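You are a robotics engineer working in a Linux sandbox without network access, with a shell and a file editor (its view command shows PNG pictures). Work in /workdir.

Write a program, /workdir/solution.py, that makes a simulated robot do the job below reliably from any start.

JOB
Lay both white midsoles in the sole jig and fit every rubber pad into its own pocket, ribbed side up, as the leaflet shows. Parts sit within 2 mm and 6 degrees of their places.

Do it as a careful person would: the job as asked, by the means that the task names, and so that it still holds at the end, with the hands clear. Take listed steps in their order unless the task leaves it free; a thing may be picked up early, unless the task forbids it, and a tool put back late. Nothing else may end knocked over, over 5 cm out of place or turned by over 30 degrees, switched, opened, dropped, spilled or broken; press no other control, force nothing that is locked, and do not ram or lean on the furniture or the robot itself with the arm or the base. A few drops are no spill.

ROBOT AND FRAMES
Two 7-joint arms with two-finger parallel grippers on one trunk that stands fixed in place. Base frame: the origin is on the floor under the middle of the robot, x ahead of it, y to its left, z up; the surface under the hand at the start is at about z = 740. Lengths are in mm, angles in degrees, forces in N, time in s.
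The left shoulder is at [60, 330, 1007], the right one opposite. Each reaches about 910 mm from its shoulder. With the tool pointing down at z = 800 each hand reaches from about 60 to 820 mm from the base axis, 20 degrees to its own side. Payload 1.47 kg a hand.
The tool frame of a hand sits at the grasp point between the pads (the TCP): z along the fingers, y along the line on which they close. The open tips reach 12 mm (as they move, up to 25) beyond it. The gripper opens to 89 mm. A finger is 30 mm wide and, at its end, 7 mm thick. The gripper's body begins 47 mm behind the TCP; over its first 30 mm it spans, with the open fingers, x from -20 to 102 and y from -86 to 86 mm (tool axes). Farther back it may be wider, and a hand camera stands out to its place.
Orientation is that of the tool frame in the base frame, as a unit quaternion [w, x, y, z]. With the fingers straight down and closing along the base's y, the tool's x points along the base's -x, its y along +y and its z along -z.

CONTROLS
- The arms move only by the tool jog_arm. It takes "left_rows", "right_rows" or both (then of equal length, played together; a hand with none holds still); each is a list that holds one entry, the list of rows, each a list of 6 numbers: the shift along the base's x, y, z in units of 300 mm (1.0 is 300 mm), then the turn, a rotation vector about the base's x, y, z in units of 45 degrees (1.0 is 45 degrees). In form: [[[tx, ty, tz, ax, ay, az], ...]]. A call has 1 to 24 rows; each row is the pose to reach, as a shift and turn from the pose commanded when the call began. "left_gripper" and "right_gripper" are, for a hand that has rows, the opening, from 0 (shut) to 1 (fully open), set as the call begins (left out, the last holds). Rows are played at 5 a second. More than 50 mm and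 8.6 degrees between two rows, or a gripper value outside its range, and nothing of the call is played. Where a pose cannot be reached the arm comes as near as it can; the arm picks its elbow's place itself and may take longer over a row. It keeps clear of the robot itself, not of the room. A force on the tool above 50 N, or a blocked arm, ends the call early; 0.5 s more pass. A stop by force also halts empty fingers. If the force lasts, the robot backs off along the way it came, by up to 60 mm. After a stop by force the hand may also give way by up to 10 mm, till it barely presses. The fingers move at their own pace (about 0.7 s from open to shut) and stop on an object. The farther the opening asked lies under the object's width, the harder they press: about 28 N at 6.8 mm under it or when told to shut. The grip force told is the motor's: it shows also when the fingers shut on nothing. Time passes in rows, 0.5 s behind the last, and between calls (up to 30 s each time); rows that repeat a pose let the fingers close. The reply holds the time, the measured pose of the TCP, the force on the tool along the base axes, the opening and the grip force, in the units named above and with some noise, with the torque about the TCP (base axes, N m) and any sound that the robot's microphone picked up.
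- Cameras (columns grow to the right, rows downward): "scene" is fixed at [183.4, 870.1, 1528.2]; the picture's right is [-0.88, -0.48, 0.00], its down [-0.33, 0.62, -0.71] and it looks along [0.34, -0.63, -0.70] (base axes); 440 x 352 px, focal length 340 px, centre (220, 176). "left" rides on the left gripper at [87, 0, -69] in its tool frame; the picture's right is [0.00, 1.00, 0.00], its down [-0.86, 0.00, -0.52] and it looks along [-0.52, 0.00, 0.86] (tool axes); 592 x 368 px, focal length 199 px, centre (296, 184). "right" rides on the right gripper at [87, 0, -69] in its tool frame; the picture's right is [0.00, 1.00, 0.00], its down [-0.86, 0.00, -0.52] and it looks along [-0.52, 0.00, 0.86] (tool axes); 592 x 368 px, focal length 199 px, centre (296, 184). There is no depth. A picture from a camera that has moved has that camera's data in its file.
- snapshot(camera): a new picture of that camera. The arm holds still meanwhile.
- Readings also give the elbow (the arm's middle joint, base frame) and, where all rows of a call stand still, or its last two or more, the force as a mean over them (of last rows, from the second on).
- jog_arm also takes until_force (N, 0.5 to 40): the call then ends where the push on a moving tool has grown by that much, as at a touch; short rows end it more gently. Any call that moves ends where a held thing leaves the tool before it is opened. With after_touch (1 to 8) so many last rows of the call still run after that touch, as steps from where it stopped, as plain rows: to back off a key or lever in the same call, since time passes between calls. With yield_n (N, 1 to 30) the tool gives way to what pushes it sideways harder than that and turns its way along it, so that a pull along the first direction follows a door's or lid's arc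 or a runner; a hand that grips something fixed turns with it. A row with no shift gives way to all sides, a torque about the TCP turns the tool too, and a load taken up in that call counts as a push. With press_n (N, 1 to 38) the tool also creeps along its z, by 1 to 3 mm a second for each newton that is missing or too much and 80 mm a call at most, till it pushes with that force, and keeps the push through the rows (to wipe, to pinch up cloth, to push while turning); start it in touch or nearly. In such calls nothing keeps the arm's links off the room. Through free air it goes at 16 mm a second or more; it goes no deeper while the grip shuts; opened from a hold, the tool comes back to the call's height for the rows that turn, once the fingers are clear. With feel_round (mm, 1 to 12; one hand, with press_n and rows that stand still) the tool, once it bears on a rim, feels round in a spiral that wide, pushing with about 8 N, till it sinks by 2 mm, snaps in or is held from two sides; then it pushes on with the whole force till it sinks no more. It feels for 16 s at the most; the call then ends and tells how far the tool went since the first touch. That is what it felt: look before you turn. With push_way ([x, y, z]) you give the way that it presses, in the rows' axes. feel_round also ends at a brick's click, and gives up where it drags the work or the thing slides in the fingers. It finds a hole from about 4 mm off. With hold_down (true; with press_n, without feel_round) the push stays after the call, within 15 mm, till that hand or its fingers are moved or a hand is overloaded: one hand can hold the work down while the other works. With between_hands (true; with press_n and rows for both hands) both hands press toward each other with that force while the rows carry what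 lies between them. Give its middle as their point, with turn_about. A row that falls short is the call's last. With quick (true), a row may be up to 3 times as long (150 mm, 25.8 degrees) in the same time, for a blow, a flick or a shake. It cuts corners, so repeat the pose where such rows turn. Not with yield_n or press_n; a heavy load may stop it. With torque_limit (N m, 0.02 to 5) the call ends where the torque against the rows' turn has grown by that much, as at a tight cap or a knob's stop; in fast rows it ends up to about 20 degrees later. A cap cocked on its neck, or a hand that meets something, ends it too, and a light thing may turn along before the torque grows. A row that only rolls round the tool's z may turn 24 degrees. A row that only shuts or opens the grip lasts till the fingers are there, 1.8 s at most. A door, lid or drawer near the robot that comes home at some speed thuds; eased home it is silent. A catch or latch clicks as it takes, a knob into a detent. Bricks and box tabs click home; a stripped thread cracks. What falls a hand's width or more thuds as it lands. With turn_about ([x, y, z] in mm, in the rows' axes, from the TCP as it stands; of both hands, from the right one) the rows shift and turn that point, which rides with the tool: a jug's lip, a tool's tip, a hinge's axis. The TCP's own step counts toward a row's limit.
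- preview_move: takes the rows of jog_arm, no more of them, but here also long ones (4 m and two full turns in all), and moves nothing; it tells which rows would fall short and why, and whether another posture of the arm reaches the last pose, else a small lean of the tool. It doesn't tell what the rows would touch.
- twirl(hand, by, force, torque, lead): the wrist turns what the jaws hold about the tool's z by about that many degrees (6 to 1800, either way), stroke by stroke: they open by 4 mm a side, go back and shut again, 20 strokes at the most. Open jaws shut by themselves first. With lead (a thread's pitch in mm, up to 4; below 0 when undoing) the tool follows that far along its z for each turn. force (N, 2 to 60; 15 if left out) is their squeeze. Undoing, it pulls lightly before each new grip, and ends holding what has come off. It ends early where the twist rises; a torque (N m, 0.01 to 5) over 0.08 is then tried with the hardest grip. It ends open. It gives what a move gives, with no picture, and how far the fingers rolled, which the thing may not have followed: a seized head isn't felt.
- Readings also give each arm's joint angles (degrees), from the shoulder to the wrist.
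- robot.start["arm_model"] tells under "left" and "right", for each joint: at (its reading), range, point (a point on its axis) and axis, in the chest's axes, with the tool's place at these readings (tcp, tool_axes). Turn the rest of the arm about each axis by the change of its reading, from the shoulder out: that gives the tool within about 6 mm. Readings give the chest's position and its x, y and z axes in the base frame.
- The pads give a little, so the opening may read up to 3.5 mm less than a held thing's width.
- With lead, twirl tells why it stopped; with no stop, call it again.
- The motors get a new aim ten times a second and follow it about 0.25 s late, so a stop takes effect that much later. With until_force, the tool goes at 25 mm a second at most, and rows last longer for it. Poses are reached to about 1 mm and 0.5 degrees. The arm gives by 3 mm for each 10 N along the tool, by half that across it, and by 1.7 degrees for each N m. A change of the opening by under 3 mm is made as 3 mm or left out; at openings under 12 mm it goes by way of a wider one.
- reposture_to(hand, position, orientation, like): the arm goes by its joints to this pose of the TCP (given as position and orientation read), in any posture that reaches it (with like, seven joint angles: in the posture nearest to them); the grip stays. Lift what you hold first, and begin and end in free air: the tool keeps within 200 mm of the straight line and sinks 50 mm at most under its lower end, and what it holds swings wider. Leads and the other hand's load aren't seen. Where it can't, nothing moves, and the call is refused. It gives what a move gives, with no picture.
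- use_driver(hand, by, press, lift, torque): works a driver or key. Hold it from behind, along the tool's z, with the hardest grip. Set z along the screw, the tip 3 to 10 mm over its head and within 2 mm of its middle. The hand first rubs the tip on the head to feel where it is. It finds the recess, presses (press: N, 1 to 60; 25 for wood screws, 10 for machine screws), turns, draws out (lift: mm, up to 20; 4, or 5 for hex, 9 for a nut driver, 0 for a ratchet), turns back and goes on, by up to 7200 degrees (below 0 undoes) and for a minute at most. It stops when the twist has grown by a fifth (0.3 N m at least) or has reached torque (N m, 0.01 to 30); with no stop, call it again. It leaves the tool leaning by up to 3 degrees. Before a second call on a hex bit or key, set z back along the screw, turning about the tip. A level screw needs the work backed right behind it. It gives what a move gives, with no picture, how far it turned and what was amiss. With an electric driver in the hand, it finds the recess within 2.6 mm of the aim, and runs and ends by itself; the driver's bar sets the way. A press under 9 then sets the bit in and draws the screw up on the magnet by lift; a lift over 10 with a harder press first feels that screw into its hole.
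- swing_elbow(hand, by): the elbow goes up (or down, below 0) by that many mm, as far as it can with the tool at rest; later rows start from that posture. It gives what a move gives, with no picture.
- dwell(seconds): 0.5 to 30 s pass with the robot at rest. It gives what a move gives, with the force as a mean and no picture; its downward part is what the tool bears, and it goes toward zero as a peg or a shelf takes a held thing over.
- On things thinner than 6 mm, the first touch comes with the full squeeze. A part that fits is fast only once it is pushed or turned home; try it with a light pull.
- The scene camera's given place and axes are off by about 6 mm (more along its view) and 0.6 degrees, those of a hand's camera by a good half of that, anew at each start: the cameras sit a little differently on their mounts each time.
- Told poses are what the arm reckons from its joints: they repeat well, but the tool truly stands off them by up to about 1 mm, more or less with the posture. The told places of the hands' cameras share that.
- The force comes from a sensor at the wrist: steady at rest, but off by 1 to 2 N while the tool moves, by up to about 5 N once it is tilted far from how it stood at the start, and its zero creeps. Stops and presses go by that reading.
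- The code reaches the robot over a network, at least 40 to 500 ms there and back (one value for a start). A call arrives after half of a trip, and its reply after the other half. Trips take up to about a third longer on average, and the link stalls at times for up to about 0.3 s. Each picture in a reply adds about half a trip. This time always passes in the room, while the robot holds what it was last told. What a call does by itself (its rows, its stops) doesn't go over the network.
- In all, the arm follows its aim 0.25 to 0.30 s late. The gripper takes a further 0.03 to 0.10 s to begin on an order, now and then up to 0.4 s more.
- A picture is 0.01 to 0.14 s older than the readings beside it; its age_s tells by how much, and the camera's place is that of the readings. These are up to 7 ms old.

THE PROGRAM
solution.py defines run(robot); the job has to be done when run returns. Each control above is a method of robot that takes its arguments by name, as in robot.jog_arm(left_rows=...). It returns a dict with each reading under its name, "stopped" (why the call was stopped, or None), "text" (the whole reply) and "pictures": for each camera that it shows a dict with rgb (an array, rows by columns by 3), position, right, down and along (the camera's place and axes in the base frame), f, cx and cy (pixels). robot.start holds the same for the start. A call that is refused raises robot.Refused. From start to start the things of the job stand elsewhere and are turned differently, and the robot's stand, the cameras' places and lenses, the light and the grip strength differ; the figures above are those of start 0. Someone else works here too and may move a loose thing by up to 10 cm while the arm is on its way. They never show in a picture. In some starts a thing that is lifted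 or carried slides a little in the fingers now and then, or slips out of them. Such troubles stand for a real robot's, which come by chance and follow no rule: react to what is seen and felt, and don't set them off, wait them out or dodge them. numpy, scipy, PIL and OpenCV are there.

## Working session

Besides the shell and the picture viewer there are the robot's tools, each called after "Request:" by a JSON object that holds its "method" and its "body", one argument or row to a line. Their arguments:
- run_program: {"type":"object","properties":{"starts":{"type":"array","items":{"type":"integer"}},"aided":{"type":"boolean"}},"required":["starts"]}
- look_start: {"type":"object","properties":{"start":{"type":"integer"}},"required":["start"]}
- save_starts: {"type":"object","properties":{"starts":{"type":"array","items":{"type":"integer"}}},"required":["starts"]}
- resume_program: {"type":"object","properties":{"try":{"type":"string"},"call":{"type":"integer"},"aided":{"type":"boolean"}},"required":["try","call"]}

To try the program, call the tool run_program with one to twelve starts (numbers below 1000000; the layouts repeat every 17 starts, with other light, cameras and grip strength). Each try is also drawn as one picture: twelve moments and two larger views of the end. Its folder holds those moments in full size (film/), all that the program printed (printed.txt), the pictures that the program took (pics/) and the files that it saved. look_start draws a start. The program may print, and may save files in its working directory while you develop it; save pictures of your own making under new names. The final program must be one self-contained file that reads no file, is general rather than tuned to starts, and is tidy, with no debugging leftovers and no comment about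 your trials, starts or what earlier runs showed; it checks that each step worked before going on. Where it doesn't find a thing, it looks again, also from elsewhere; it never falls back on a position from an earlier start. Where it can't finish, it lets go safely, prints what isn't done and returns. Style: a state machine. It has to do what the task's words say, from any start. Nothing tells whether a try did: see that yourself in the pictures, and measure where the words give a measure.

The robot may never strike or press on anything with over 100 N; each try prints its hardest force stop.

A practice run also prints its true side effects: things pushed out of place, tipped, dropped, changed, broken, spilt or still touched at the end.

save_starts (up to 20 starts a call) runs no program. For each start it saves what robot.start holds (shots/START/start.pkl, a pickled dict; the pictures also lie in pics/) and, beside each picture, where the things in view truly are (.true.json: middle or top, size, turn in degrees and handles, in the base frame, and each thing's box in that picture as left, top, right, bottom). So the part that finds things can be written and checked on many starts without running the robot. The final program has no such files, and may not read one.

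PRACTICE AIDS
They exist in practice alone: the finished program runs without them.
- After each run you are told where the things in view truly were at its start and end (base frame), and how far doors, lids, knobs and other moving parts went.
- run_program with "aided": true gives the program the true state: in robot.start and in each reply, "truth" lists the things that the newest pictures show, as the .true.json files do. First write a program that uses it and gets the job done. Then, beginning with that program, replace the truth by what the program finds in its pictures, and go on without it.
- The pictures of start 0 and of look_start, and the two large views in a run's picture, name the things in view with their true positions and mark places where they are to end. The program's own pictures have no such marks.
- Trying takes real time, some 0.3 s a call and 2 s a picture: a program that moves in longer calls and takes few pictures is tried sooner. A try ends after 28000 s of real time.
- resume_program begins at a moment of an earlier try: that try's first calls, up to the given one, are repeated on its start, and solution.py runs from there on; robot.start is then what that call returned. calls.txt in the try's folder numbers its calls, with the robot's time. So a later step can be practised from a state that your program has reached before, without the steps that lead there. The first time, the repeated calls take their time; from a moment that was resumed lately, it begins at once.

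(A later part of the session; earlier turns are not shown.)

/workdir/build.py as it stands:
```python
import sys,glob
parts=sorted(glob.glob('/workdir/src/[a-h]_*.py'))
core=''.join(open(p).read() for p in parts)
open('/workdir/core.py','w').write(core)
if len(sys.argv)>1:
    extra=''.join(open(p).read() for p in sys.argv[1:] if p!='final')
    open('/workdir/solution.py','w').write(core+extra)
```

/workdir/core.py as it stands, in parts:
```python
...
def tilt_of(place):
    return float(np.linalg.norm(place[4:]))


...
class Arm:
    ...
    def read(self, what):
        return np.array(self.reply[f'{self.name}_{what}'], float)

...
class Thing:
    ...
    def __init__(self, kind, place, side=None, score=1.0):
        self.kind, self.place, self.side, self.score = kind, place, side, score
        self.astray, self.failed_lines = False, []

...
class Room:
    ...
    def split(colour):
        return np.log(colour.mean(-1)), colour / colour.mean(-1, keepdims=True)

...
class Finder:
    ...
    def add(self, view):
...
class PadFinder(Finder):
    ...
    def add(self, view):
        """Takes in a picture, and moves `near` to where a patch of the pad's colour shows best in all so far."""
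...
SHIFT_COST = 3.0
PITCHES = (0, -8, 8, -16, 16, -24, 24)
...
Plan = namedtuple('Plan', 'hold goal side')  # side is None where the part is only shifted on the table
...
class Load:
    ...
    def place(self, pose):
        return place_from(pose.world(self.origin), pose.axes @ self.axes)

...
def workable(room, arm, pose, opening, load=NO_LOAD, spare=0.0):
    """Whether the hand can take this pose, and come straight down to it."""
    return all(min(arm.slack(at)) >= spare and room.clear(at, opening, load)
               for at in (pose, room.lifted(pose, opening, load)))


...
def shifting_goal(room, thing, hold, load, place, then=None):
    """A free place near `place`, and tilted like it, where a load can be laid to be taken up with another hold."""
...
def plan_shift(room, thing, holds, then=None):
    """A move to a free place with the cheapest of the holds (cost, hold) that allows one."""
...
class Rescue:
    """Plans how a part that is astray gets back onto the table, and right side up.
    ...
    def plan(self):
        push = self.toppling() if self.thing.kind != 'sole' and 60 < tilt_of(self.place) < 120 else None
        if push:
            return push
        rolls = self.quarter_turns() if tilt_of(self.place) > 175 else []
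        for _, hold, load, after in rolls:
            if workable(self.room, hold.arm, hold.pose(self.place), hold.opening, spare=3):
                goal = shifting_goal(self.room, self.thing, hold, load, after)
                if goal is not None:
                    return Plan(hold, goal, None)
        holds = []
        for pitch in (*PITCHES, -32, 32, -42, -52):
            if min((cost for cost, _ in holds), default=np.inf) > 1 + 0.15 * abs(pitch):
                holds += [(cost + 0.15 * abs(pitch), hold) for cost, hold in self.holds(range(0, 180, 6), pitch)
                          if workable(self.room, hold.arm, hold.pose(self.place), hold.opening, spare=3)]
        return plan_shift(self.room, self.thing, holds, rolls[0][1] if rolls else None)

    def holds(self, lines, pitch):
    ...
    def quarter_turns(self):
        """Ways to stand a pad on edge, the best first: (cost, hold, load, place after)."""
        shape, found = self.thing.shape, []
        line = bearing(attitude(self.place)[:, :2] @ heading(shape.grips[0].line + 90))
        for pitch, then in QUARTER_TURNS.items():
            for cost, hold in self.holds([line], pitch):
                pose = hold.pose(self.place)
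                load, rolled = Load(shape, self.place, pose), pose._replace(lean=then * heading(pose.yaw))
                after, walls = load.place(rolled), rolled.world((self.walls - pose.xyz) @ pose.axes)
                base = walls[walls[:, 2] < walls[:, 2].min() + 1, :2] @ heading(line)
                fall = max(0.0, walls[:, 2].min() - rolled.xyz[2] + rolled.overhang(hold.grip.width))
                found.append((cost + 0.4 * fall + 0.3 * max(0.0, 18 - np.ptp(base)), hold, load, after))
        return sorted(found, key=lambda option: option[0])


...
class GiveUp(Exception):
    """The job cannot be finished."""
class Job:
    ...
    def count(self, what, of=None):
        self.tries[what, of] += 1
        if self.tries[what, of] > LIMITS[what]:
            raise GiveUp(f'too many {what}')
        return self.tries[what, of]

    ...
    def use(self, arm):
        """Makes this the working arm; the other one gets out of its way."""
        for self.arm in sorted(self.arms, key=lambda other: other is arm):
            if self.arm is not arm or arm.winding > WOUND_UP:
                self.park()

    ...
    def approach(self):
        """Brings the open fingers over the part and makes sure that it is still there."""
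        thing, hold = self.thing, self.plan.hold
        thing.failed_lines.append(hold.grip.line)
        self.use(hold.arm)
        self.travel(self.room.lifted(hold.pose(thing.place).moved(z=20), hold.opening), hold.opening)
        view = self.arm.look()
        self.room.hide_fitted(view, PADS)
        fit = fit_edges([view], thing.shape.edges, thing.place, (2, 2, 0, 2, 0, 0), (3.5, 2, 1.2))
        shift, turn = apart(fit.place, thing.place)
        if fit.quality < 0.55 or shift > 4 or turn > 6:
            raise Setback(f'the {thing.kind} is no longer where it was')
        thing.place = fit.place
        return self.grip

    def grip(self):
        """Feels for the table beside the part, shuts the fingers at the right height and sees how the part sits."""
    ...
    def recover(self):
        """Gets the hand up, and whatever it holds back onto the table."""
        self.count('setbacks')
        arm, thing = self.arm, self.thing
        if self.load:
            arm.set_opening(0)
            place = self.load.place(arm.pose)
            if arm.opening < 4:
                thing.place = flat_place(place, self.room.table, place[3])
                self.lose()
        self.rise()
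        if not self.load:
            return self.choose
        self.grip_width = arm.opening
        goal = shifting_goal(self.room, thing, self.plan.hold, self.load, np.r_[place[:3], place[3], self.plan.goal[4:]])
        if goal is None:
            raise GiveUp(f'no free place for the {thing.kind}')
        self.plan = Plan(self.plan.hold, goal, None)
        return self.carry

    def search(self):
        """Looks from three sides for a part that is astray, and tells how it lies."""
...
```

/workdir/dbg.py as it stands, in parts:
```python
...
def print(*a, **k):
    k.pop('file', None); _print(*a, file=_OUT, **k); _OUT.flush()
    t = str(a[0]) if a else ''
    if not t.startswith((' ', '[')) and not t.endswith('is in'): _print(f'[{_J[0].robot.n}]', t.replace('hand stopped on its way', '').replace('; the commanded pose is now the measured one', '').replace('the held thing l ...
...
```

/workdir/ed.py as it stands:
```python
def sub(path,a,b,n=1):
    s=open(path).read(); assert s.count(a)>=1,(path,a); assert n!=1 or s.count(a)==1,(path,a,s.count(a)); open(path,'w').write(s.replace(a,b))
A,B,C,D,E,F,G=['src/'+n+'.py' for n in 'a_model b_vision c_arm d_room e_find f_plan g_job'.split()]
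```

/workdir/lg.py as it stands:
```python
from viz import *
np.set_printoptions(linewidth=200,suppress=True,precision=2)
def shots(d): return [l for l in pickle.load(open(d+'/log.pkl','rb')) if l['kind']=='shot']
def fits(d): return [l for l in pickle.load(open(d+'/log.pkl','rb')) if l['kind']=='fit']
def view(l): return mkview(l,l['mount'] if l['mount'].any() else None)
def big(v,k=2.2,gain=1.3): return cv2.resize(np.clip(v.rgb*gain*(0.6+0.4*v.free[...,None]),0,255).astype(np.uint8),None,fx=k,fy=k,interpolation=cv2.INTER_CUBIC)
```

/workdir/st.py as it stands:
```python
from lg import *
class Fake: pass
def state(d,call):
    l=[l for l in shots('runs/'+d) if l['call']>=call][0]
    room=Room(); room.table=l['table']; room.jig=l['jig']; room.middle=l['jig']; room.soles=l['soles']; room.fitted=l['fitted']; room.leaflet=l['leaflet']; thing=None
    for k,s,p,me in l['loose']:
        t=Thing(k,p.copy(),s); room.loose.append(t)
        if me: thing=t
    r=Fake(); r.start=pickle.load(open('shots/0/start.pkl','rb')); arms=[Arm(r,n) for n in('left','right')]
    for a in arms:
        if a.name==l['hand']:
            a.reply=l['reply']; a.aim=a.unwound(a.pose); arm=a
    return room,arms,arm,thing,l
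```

```bash
cd /workdir && cat t10.py | cut -c1-220; cat drops.py | cut -c1-200; cat res.py | cut -c1-200
```

```text
# offline planner check on the true layouts
from core import *
import json,pickle,sys,time,glob
np.set_printoptions(linewidth=200,suppress=True,precision=0)
class Fake: pass
def layout(s):
    seen={}
    for c in ['scene','left','right']:
        for t in json.load(open(f'shots/{s}/pics/000_{c}.true.json'))['things']: seen[(t['name'],tuple(t['centre']))]=t
    for d in glob.glob(f'runs/01[01]_start{s}'):
        for t in pickle.load(open(d+'/log.pkl','rb'))['things']:
            if t['name']=='leaflet': seen[(t['name'],tuple(t['centre']))]=t
    return list(seen.values())
def sim(s,rng,jitter=0,verbose=True):
    r=Fake(); r.start=pickle.load(open(f'shots/{s}/start.pkl','rb')); arms=[Arm(r,n) for n in('left','right')]
    T=layout(s); room=Room(); j=[t for t in T if t['name']=='sole jig'][0]; room.jig=room.middle=flat_place(j['centre'],740,j['yaw'])
    lf=[t for t in T if t['name']=='leaflet' and abs(t['centre'][1]-j['centre'][1])<200]
    room.leaflet=shifted(flat_place(lf[0]['centre'],740,lf[0]['yaw']),(0,-96.5),0) if lf else flat_place(room.jig[:2]+(185,0),740,-90)
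    for k in ORDER:
        L=[t for t in T if t['name'].split()[0]==('midsole' if k=='sole' else k) and t['name']!='heel lift']
        sides=rng.permutation([1,-1])
        for t,sd in zip(L,sides): room.loose.append(Thing(k,flat_place(t['centre'],740,t['yaw']+(rng.uniform(-180,180) if jitter and k!='sole' else 0)),1 if k in ALIKE else int(sd)))
    out=[]
    if jitter>=100:
        for th in room.loose:
            sheet,bare=room.bare_table(th)
            for _ in range(30):
                p=th.place.copy(); p[:2]+=rng.uniform(30,100)*heading(rng.uniform(0,360)); pts=th.shape.solid(p)
                ob=[o for o,_ in room.obstacles(th)]+[room.leaflet_solid()[:,:2]]
                pts=np.vstack([pts[:,:2],(pts[:,:2]+p[:2])/2])
                if min(gap_outside(o,pts).min() for o in ob)>8 and pts[:,0].min()>200 and pts[:,0].max()<970 and pts[:,1].min()>room.jig[1]-440: th.place=p; break
    for th in list(room.loose):
        for n in range(3):
            c=th.place[:3]+(0,0,10); sg=min((room.sight(a,c,120,20) for a in arms),key=lambda x:x[1])
            p=plan_move(room,arms,th)
            if p is None: out.append(f'{th.kind}@{th.place[:2]} NOPLAN'); break
            h=p.hold; a=h.arm; g=h.pose(th.place); ld=Load(h.shape,th.place,g); put,tilt=putting_pose(room,a,ld,p.goal,h.opening)
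            msg=''
            if sg[0] is None: msg+=' NOSIGHT'
            a.aim=a.unwound(upright((480,470*a.side,950),0))
            if room.route(a,room.lifted(g,h.opening),h.opening) is None: msg+=' NOROUTE1'
            a.aim=g
            if put is None or room.route(a,room.lifted(put,h.opening,ld.points),h.opening,ld.points) is None: msg+=' NOROUTE2'
            fg=room.finger_gap(g,h.opening,th)
            if msg or (verbose and (h.pitch or tilt or fg<3)): out.append(f"{th.kind}{th.place[:2]}{a.name[0]} p{h.pitch} t{tilt} l{int(h.grip.line)}"+(f' gap{fg:.0f}' if fg<3 else '')+(f'->{p.goal[:2]}' if p.side is Non
            elif verbose and p.side is None: out.append(f'{th.kind}->{p.goal[:2]}')
            th.place=p.goal
            if p.side is not None:
                room.loose.remove(th); room.fitted.add((th.kind,p.side))
                if th.kind=='sole': room.soles[p.side]=p.goal
                break
        else: out.append(th.kind+' LOOP')
    return room,out
if __name__=='__main__':
    for s in range(17):
        t0=time.time(); room,out=sim(s,np.random.default_rng(s+int(sys.argv[1])),int(sys.argv[1]),len(sys.argv)<3); print(s,room.jig[[0,1,3]],len(room.fitted),round(time.time()-t0),'; '.join(out))


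# ---- development only: lets go of a carried part on the way
_RNG = np.random.default_rng(int(time.time())); _DROPS = Counter()
def _drop(s, j, k):
    key = j.arm.name + '_rows'
    if j.state != 'carry' or not j.load or key not in k: return None
    rows = k[key][0]; pts = j.arm.aim.xyz + 300 * np.array(rows)[:, :3]
    near = [i for i, p in enumerate(pts) if np.abs(turned(p[:2] - j.room.jig[:2], -j.room.jig[3])).max() < 150 and i > 0]
    if _RNG.random() < 0.55: near = list(range(1, len(rows) - 1))
    if len(rows) < 4 or not near or _DROPS[j.thing.kind] >= (1 if j.thing.kind == 'sole' else 2) or _RNG.random() > 0.6: return None
    _DROPS[j.thing.kind] += 1
    i = int(_RNG.choice(near))
    s.r.jog_arm(**{key: [rows[:i]]}); s.n += 2
    base = np.array(rows[i - 1])
    more = [(np.array(r) - base).tolist() for r in rows[i:i + 3]]
    more = [[*r[:3], 0, 0, 0] for r in more]
    r = s.r.jog_arm(**{key: [more], j.arm.name + '_gripper': min(1.0, (j.arm.opening + 14) / 88.9)})
    s.last = r; r = dict(r); r['stopped'] = 'INJECTED'
    return r
_HOOK.append(_drop)
# usage: res.py run call [python statements run on job j] -> solution.py that resumes the job at 'choose'
import sys,pickle,base64,subprocess
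from lg import *
d,call=sys.argv[1],int(sys.argv[2]); L=[l for l in shots('runs/'+d) if l['call']<=call]; l=L[-1]
S={k:l[k] for k in ('table','jig','soles','fitted','leaflet','loose','lookalikes')}; S['hand']=l['hand']; S['arms']={}
for h in ('left','right'):
    m=[x for x in L if x['hand']==h][-1]; r=m['reply']; R=Rotation.from_quat(np.roll(r[h+'_orientation'],-1)).as_matrix()
    S['arms'][h]=(m['mount'],(m['told'][0]-r[h+'_position'])@R,m['told'][1]@R)
subprocess.run(['python','build.py','dbg.py',*sys.argv[4:]])
open('solution.py','a').write(f'''
import base64
def _make(spy):
    S=pickle.loads(base64.b64decode({base64.b64encode(pickle.dumps(S))!r}))
    spy.start=dict(spy.start); spy.start['pictures']={{h:dict(position=np.zeros(3),right=[1,0,0],down=[0,1,0],along=[0,0,1]) for h in ('left','right')}}
    j=Job(spy); room=j.room; j.uncalibrated=[]; j.survey_due=False
    for a in j.arms:
        a.mount,a.eye,a.lens=S['arms'][a.name]; a.aim=a.unwound(a.pose); a.home=a.unwound(upright((430,170*a.side,1050),0))
        if a.name==S['hand']: j.arm=a
    for k in ('table','jig','soles','fitted','leaflet'): setattr(room,k,S[k])
    room.middle=room.jig; room.lookalikes=[Thing(k,p) for k,p in S['lookalikes']]
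    for k,s,p,me in S['loose']:
        t=Thing(k,p,s); room.loose.append(t)
        if me: j.thing=t
    j.start=j.choose
    {sys.argv[3] if len(sys.argv)>3 else ''}
    return j
''')
```

```bash
cd /workdir && cp -r src bak/src_1030 && python - <<'E'
from ed import *
sub(F,'''        rolls = self.quarter_turns() if tilt_of(self.place) > 175 else []
        for _, hold, load, after in rolls:
            if workable(self.room, hold.arm, hold.pose(self.place), hold.opening, spare=3):
                goal = shifting_goal(self.room, self.thing, hold, load, after)
                if goal is not None:
                    return Plan(hold, goal, None)
        holds = []
        for pitch in (*PITCHES, -32, 32, -42, -52):
            if min((cost for cost, _ in holds), default=np.inf) > 1 + 0.15 * abs(pitch):
                holds += [(cost + 0.15 * abs(pitch), hold) for cost, hold in self.holds(range(0, 180, 6), pitch)
                          if workable(self.room, hold.arm, hold.pose(self.place), hold.opening, spare=3)]
        return plan_shift(self.room, self.thing, holds, rolls[0][1] if rolls else None)
''','''        then, limit = None, np.inf
        for cost, hold, load, after in self.quarter_turns() if tilt_of(self.place) > 175 else []:
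            if cost < limit and (then is None or self.allows(hold)):
                goal = shifting_goal(self.room, self.thing, hold, load, after)
                if goal is not None and self.allows(hold):
                    return Plan(hold, goal, None)
                if goal is not None:
                    then, limit = hold, cost + SHIFT_COST
        holds = []
        for pitch in (*PITCHES, -32, 32, -42, -52):
            if min((cost for cost, _ in holds), default=np.inf) > 1 + 0.15 * abs(pitch):
                holds += [(cost + 0.15 * abs(pitch), hold) for cost, hold in self.holds(range(0, 180, 6), pitch)
                          if self.allows(hold)]
        return plan_shift(self.room, self.thing, holds, then)

    def allows(self, hold):
        return workable(self.room, hold.arm, hold.pose(self.place), hold.opening, spare=3)
''')
sub(F,'''                found.append((cost + 0.4 * fall + 0.3 * max(0.0, 18 - np.ptp(base)), hold, load, after))
''','''                cost += 0.4 * fall + 0.3 * max(0.0, 18 - np.ptp(base)) + 4 * self.thing.tried_pitches.count(pitch)
                found.append((cost, hold, load, after))
''')
sub(D,"self.astray, self.failed_lines = False, []","self.astray, self.failed_lines, self.tried_pitches = False, [], []")
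sub(G,'''        thing.failed_lines.append(hold.grip.line)
        self.use(hold.arm)
        arm, pose = hold.arm''','''        thing.failed_lines.append(hold.grip.line)
        thing.tried_pitches.append(hold.pitch)
        self.use(hold.arm)
        arm, pose = hold.arm''')
sub(G,'''        goal = shifting_goal(self.room, thing, self.plan.hold, self.load, np.r_[place[:3], place[3], self.plan.goal[4:]])
        if goal is None:
            raise GiveUp(f'no free place for the {thing.kind}')
        self.plan = Plan(self.plan.hold, goal, None)
        return self.carry
''','''        for tilt in (self.plan.goal[4:], place[4:]):
            goal = shifting_goal(self.room, thing, self.plan.hold, self.load, np.r_[place[:4], tilt])
            if goal is not None:
                self.plan = Plan(self.plan.hold, goal, None)
                return self.carry
        raise GiveUp(f'no free place for the {thing.kind}')
''')
E
python build.py dbg.py
cat > t48.py <<'E'
from st import *
import time
for d,c in (('032_start37',538),('032_start37',554),('032_start37',571),('032_start37',604),('032_start37',636),('032_start34',676),('032_start35',0)):
  if not c: break
  for tried in ([],[-57]):
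    room,arms,arm,thing,l=state(d,c+1)
    import re
    line=[x for x in open(f'runs/{d}/full.txt') if x.startswith(f'[{c} ') and 'rescue' in x][0]
    thing.place=np.array(eval(re.search(r'at (\[.*?\])',line).group(1))); thing.side=int(line.split()[4]); thing.astray=True; thing.tried_pitches=tried
    t0=time.time(); R=Rescue(room,arms,thing); q=R.quarter_turns(); p=R.plan()
    print(d,c,tried,[(round(x[0],1),x[1].arm.name[0],x[1].flip,x[1].pitch,R.allows(x[1])) for x in q[:6]],'->',p and (p.hold.arm.name,p.hold.flip,p.hold.pitch,p.goal.round()),round(time.time()-t0))
E
python t48.py 2>&1 | sed 's/np.float64//g; s/np.True_/T/g; s/np.False_/F/g' | cut -c1-330
```

```text
032_start37 538 [] [((3.5), 'l', 180, -57, True), ((4.3), 'r', 180, -57, False), ((5.5), 'l', 180, -57, True), ((5.8), 'l', 0, 33, False), ((6.3), 'r', 180, -57, False), ((6.5), 'l', 0, 33, False)] -> ('left', 180, -57, array([740., 500., 748., 220., -87.,  22.])) 14
032_start37 538 [-57] [((5.8), 'l', 0, 33, False), ((6.5), 'l', 0, 33, False), ((6.6), 'r', 0, 33, False), ((7.2), 'l', 0, 33, False), ((7.2), 'r', 0, 33, False), ((7.5), 'l', 180, -57, True)] -> ('left', 0, 8, array([ 740.,  500.,  750., -100.,   94.,  153.])) 8
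032_start37 554 [] [((3.6), 'l', 180, -57, False), ((4.3), 'r', 180, -57, False), ((5.6), 'l', 180, -57, True), ((5.9), 'l', 0, 33, False), ((6.3), 'r', 180, -57, False), ((6.6), 'l', 0, 33, False)] -> ('left', 180, -16, array([740., 500., 750.,  26.,  90., 156.])) 19
032_start37 554 [-57] [((5.9), 'l', 0, 33, False), ((6.6), 'l', 0, 33, False), ((6.6), 'r', 0, 33, False), ((7.2), 'l', 0, 33, False), ((7.3), 'r', 0, 33, False), ((7.6), 'l', 180, -57, False)] -> ('left', 180, -16, array([740., 500., 750.,  26.,  90., 156.])) 3
032_start37 571 [] [((3.4), 'l', 180, -57, True), ((4.1), 'r', 180, -57, False), ((5.4), 'l', 180, -57, True), ((5.7), 'l', 0, 33, False), ((6.2), 'r', 180, -57, False), ((6.4), 'l', 0, 33, False)] -> ('left', 180, 0, array([740., 500., 750.,  25.,  88., 157.])) 14
032_start37 571 [-57] [((5.7), 'l', 0, 33, False), ((6.4), 'l', 0, 33, False), ((6.5), 'r', 0, 33, False), ((7.1), 'l', 0, 33, False), ((7.2), 'r', 0, 33, False), ((7.4), 'l', 180, -57, True)] -> ('left', 180, 0, array([740., 500., 750.,  25.,  88., 157.])) 5
032_start37 604 [] [((3.4), 'l', 180, -57, True), ((4.2), 'r', 180, -57, False), ((5.5), 'l', 180, -57, True), ((5.8), 'l', 0, 33, False), ((6.2), 'r', 180, -57, False), ((6.5), 'l', 0, 33, False)] -> ('left', 180, -57, array([720., 480., 748., 224., -87.,  22.])) 14
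032_start37 604 [-57] [((5.8), 'l', 0, 33, False), ((6.5), 'l', 0, 33, False), ((6.5), 'r', 0, 33, False), ((7.0), 'l', 0, 33, False), ((7.2), 'r', 0, 33, False), ((7.4), 'l', 180, -57, True)] -> ('left', 0, 0, array([740., 500., 750.,  25.,  88., 157.])) 6
032_start37 636 [] [((3.4), 'l', 180, -57, True), ((4.1), 'r', 180, -57, False), ((5.4), 'l', 180, -57, False), ((5.7), 'l', 0, 33, True), ((6.2), 'r', 180, -57, False), ((6.4), 'l', 0, 33, True)] -> ('left', 0, 33, array([720., 480., 756., 226., -87.,  22.])) 13
032_start37 636 [-57] [((5.7), 'l', 0, 33, True), ((6.4), 'l', 0, 33, True), ((6.5), 'r', 0, 33, False), ((7.1), 'l', 0, 33, True), ((7.2), 'r', 0, 33, False), ((7.4), 'l', 180, -57, True)] -> ('left', 0, 33, array([720., 480., 756., 226., -87.,  22.])) 0
032_start34 676 [] [((2.6), 'l', 180, -57, False), ((3.6), 'r', 180, -57, False), ((4.7), 'l', 180, -57, False), ((5.0), 'l', 0, 33, False), ((5.7), 'l', 180, -57, False), ((5.7), 'l', 0, 33, False)] -> ('left', 0, 0, array([360., 420., 750., -26., 157.,  87.])) 17
032_start34 676 [-57] [((5.0), 'l', 0, 33, False), ((5.7), 'l', 0, 33, False), ((6.0), 'r', 0, 33, False), ((6.3), 'l', 0, 33, False), ((6.6), 'l', 180, -57, False), ((6.7), 'r', 0, 33, False)] -> ('left', 0, 0, array([360., 420., 750., -26., 157.,  87.])) 1
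```

```bash
cd /workdir && python build.py && awk 'length>120{print FILENAME":"FNR": "length": "$0}' src/*.py | cut -c1-200; python - <<'E'
import ast,re
s=open('/workdir/core.py').read(); t=ast.parse(s)
names=set()
for n in ast.walk(t):
    if isinstance(n,(ast.FunctionDef,ast.ClassDef)): names.add(n.name)
    if isinstance(n,ast.Name) and isinstance(n.ctx,ast.Store): names.add(n.id)
    if isinstance(n,ast.Attribute) and isinstance(n.ctx,ast.Store): names.add(n.attr)
    if isinstance(n,ast.alias): names.add(n.asname or n.name)
print([n for n in names if len(re.findall(r'\b'+n+r'\b',s))<2])
for f in ast.walk(t):
    if isinstance(f,ast.FunctionDef):
        st={n.id for n in ast.walk(f) if isinstance(n,ast.Name) and isinstance(n.ctx,ast.Store)}|{a.arg for a in f.args.args}
        ld={n.id for n in ast.walk(f) if isinstance(n,ast.Name) and isinstance(n.ctx,ast.Load)}
        u=st-ld-{'_','self'}
        if u: print(f.name,u)
E
(timeout 550 python t10.py 100 q 2>&1 | cut -c1-200)
```

```text
src/a_model.py:195: 127:         self.shades = [(self.outline, -0.5), *((grown(bed, by), by / 1.8) for bed in self.beds.values() for by in (0.9, -0.9))]
src/a_model.py:225: 127:         self.grips = [self._seat_grip(self.seat), *(grip for grip in map(self._free_grip, range(0, 180, 6)) if grip.skew < 27)]
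src/b_vision.py:75: 124:         steep = np.linalg.norm(points[..., :2] - self.eye[:2], axis=2) < (self.eye[2] - sheet.z) * np.tan(np.radians(slant))
src/b_vision.py:105: 122:         offset = steps[best] + 0.25 * np.clip((after - before) / (2 * np.maximum(2 * peak - before - after, 1e-9)), -1, 1)
src/b_vision.py:136: 124:             steps = steps - np.linalg.solve(slope.T @ (slope * trust[:, None]) + np.eye(7), slope.T @ (trust * gap) + steps)
src/b_vision.py:169: 121:         kernel, support = (cv2.warpAffine(part, warp, (2 * half + 1,) * 2, flags=cv2.INTER_LINEAR | cv2.WARP_INVERSE_MAP)
src/c_arm.py:11: 121:     return float(np.interp(opening, (0, 12.9, 26.9, 39.9, 52.8, 70.7, 88.9), (24.4, 25.1, 24.9, 24.3, 22.5, 18.4, 12.2)))
src/c_arm.py:140: 121:                           Rotation.from_matrix(pose.axes @ back).as_rotvec(degrees=True) / 45].tolist() for pose in part]
src/c_arm.py:186: 122:                                              orientation=self.read('orientation').tolist(), like=[float(a) for a in like])
src/d_room.py:67: 122:         found = [(solid[:, :2], solid[:, 2].max()) for solid in (thing.solid for thing in self.loose if thing is not but)]
src/d_room.py:163: 122:             if in_view and arm.reaches(pose) and self.clear(pose, FULL_OPENING, margin=14) and self.leaflet_gap(line) > 4:
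src/e_find.py:18: 122:         a, b = ((part - (part * valid).sum(1, keepdims=True) / count) * valid for part in (-np.log(colours[..., 0]), ink))
src/e_find.py:25: 125:         table_of_scores = np.array([np.sort([scores(view, corners, yaw) for view in views], 0)[-2:].mean(0) for yaw in yaws])
src/e_find.py:46: 121:     return fit_edges([view], edges or shape.edges, match_part(view, shape, sheet, yaws), (8, 8, 4, 4, 0.6, 0.6), reaches)
src/e_find.py:56: 127:     logs, bare = (cv2.resize(part, small, interpolation=cv2.INTER_AREA) for part in (np.log(colours), bare.astype(np.float32)))
src/e_find.py:174: 132:         level = (abs(attitude(thing.place)[2, 2]) > 0.75 and thing.shape.middle(thing.place)[2] < table + thing.shape.height / 2 + 4
src/e_find.py:249: 121:         share = blur(view.rgb + 1, 0.8) / np.percentile(colours[valid & (self.relief < self.room.table + 1)], 65, axis=0)
src/e_find.py:299: 124:         fits = [self.improve(at_height(middles[::4, :2], self.room.table + height), yaws[::4] @ axes, (1, 1, 0, 0, 0, 1), 5)
src/f_plan.py:143: 127:         self.walls = to_world(self.place, np.vstack([at_height(rim, z) for z in np.linspace(0, shape.height - RIB_HEIGHT, 5)]))
src/f_plan.py:182: 125:                     points = hold.pose(self.place).world(np.vstack([finger_points(grip.width), finger_points(hold.opening)]))
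src/g_job.py:161: 136:         spread = (1.5, 0.1, 0, 0.1, 0, 0) if thing.kind != 'sole' else (1.5, 1.5, 1.5, 2, 1, 1) if self.load else (1.5, 1.5, 0, 2, 0, 0)
src/g_job.py:265: 126:             fit = find_part(view, shape_of('sole', side), sheet_before(view, room.table + SOLE_HEIGHT, 2.5), range(0, 360, 5))
src/g_job.py:399: 121:         place = flat_place(thing.place, ground if abs(ground - thing.place[2]) < 2.5 else thing.place[2], thing.place[3])
[]
0 [590. 160. -90.] 14 6 
1 [590.  10. -90.] 13 6 toe@[ 960. -363.] NOPLAN
2 [590. 110. -90.] 14 5 
3 [590. 160. -90.] 14 4 
4 [590. -40. -90.] 14 7 
5 [590. -40. -90.] 14 7 
6 [ 627.  130. -174.] 13 5 flex@[917. 386.] NOPLAN
7 [590.  10. -90.] 13 4 outer@[ 837. -225.] NOPLAN
8 [640.  60. -90.] 14 10 
9 [590. -40. -90.] 14 6 
10 [590.  60. -90.] 14 5 
11 [590. -40. -90.] 13 8 inner@[814. 195.] NOPLAN
12 [590.  10. -90.] 14 8 
13 [640.  10. -90.] 13 12 inner@[ 870. -207.] NOPLAN
14 [590.  60. -90.] 14 4 
15 [590.  60. -90.] 14 5 
16 [590.  60. -90.] 13 6 toe@[839. 349.] NOPLAN
```

```bash
cd /workdir && cat > t49.py <<'E'
import glob,pickle,numpy as np,json
for d in sorted(glob.glob('runs/0[123]*')):
    try: L=[l for l in pickle.load(open(d+'/log.pkl','rb')) if isinstance(l,dict) and l.get('kind')=='shot' and l['truth']]
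    except Exception as e: continue
    if not L or L[0]['state']!='survey' or L[0]['call']>12: continue
    first=[]
    for l in L[:8]:
        for t in l['truth']:
            if not any(t['name']==f['name'] and np.linalg.norm(np.subtract(t['centre'],f['centre']))<3 for f in first): first.append(t)
    seen=list(first); touched=set(); out=[]
    for l in L[8:]:
        if l['state'] in('grip','aim','check') or l['load'] is not None: touched.add(l['thing'][0])
        for t in l['truth']:
            k=t['name'].split()[0].replace('midsole','sole') if 'jig' not in t['name'] else 'jig'
            if any(t['name']==f['name'] and np.linalg.norm(np.subtract(t['centre'],f['centre']))<8 for f in seen): continue
            seen.append(t)
            if k in touched and t['name']!='heel lift': continue
            c=[f for f in first if f['name']==t['name']]
            if not c: continue
            f=min(c,key=lambda f:np.linalg.norm(np.subtract(t['centre'],f['centre'])))
            out.append(f"{t['name']}@{l['call']}/{l['state']} {np.round(f['centre'][:2])}->{np.round(t['centre'][:2])} dyaw {t['yaw']-f['yaw']:.0f}")
    j=[f for f in first if 'jig' in f['name']]
    if out: print(d[5:], np.round(j[0]['centre'][:2]), '; '.join(out[:2]))
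E
python t49.py | cut -c1-200
```

```text
012_start1 [590.  10.] heel lift@79/approach [500. 528.]->[502. 620.] dyaw -5; heel lift@79/approach [687. 528.]->[680. 621.] dyaw -12
013_start1 [590.  10.] heel lift@74/approach [500. 528.]->[502. 620.] dyaw -5; heel lift@74/approach [687. 528.]->[680. 621.] dyaw -12
014_start1 [590.  10.] heel lift@76/gauge_bed [500. 528.]->[502. 620.] dyaw -5; heel lift@78/approach [687. 528.]->[680. 621.] dyaw -12
015_start0 [590. 160.] sole jig@42/calibrate [590. 160.]->[547. 229.] dyaw 0; heel lift@59/survey [500. 678.]->[687. 678.] dyaw 3
015_start2 [590. 110.] toe pad@287/locate [ 893. -174.]->[621. -70.] dyaw 15; flex pad@352/locate [ 563. -281.]->[ 499. -211.] dyaw 9
015_start3 [590. 160.] heel lift@153/survey [500. 678.]->[687. 678.] dyaw 3; inner ball pad@311/locate [812. -92.]->[757. -58.] dyaw -18
015_start4 [590. -40.] heel lift@179/locate [687. 478.]->[680. 571.] dyaw -12; heel lift@216/locate [502. 570.]->[590. 570.] dyaw 8
015_start5 [590. -40.] sole jig@40/calibrate [590. -40.]->[633.  -9.] dyaw 4; flex pad@452/locate [ 671. -429.]->[ 500. -211.] dyaw 25
015_start6 [627. 130.] heel pad@176/locate [ 796. -215.]->[641. -51.] dyaw 42; inner ball pad@278/locate [ 564. -261.]->[ 499. -210.] dyaw 7
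016_start3 [590. 160.] inner ball pad@369/locate [812. -92.]->[659. -19.] dyaw -41; toe pad@556/locate [ 608. -170.]->[ 580. -139.] dyaw 54
016_start4 [590. -40.] heel lift@105/locate [687. 478.]->[680. 571.] dyaw -12; toe pad@823/locate [ 466. -385.]->[ 514. -411.] dyaw -1
018_start10 [590.  60.] heel lift@102/approach [687. 578.]->[680. 671.] dyaw -12; outer ball pad@242/locate [ 802. -205.]->[ 740. -216.] dyaw 0
018_start11 [590. -40.] inner ball pad@230/locate [803. 237.]->[559. 142.] dyaw -38
018_start7 [590.  10.] outer ball pad@223/locate [ 809. -257.]->[ 720. -210.] dyaw 5; flex pad@373/locate [ 673. -285.]->[ 540. -170.] dyaw 14
018_start8 [640.  60.] sole jig@38/survey [640.  60.]->[568.  74.] dyaw 1; heel lift@44/survey [550. 578.]->[552. 670.] dyaw -5
018_start9 [590. -40.] heel lift@154/locate [500. 478.]->[590. 570.] dyaw 3
021_start0 [590. 160.] heel lift@370/locate [500. 678.]->[687. 678.] dyaw 3; flex pad@593/locate [ 681. -231.]->[ 580. -121.] dyaw 38
021_start11 [590. -40.] inner ball pad@299/locate [803. 237.]->[558. 142.] dyaw -38
021_start13 [640.  10.] arch plate@94/approach [580. 338.]->[598. 252.] dyaw -2; heel pad@212/locate [ 847. -368.]->[ 540. -170.] dyaw 22
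021_start14 [590.  60.] arch plate@109/locate [878. 301.]->[460. 239.] dyaw -11; flex pad@348/locate [872. 370.]->[459. 240.] dyaw -16
021_start15 [590.  60.] flex pad@365/locate [ 649. -315.]->[ 520. -179.] dyaw 41
021_start16 [590.  60.] toe pad@369/locate [ 843. -177.]->[ 740. -181.] dyaw -23; flex pad@456/locate [ 500. -269.]->[ 460. -240.] dyaw 4
026_start17 [590. 160.] heel lift@165/locate [500. 678.]->[687. 678.] dyaw 3; inner ball pad@256/locate [ 855. -191.]->[640. -58.] dyaw 15
026_start18 [590.  10.] flex pad@380/locate [ 704. -361.]->[ 521. -196.] dyaw 18
026_start19 [590. 110.] flex pad@319/locate [ 563. -281.]->[ 519. -194.] dyaw 10
026_start20 [590. 160.] heel lift@164/survey [500. 678.]->[687. 678.] dyaw 3; toe pad@323/locate [ 608. -170.]->[ 581. -137.] dyaw 29
026_start21 [590. -40.] heel lift@154/locate [687. 478.]->[680. 571.] dyaw -12
026_start22 [590. -40.] heel pad@154/locate [ 873. -391.]->[ 479. -225.] dyaw 18
026_start23 [627. 130.] arch plate@104/locate [765. 412.]->[781. 467.] dyaw -2; heel pad@180/locate [ 796. -215.]->[641. -54.] dyaw 41
026_start28 [590. -40.] heel lift@122/approach [502. 570.]->[590. 570.] dyaw 8; inner ball pad@233/locate [ 901. -300.]->[ 500. -203.] dyaw 39
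028_start18 [590.  10.] sole jig@51/locate [590.  10.]->[496. -10.] dyaw -1
028_start24 [590.  10.] heel lift@30/calibrate [500. 528.]->[502. 620.] dyaw -5; outer ball pad@185/locate [ 809. -257.]->[ 740. -214.] dyaw 4
028_start25 [640.  60.] outer ball pad@190/locate [ 772. -147.]->[ 720. -138.] dyaw 27; inner ball pad@245/locate [831. 408.]->[740. 402.] dyaw 1
028_start26 [590. -40.] arch plate@96/approach [751. 392.]->[700. 376.] dyaw 2
028_start27 [590.  60.] heel lift@170/approach [687. 578.]->[680. 671.] dyaw -12; outer ball pad@201/locate [ 802. -205.]->[ 741. -223.] dyaw -1
031_start29 [590.  10.] heel lift@30/calibrate [500. 528.]->[502. 620.] dyaw -5; heel lift@122/approach [687. 528.]->[680. 621.] dyaw -12
031_start30 [640.  10.] heel lift@25/calibrate [550. 528.]->[552. 620.] dyaw -5; heel pad@152/locate [ 847. -368.]->[ 540. -173.] dyaw 21
031_start31 [590.  60.] arch plate@108/locate [878. 301.]->[459. 238.] dyaw -10; flex pad@327/locate [ 570. -296.]->[ 480. -222.] dyaw 35
031_start32 [590.  60.] sole jig@53/approach [590.  60.]->[522.  71.] dyaw 1
031_start33 [590.  60.] toe pad@324/locate [810. 387.]->[740. 381.] dyaw 25; flex pad@392/locate [ 500. -269.]->[ 461. -239.] dyaw 4
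032_start34 [590. 160.] inner ball pad@424/locate [ 855. -191.]->[641. -62.] dyaw 15; heel lift@522/locate [500. 678.]->[687. 678.] dyaw 3
032_start35 [590.  10.] flex pad@615/locate [ 704. -361.]->[ 520. -190.] dyaw 19
032_start36 [590. 110.] flex pad@513/search [ 563. -281.]->[ 521. -194.] dyaw 9
032_start37 [590. 160.] arch plate@101/approach [ 494. -136.]->[ 535. -194.] dyaw 13; heel lift@101/approach [500. 678.]->[687. 678.] dyaw 3
```

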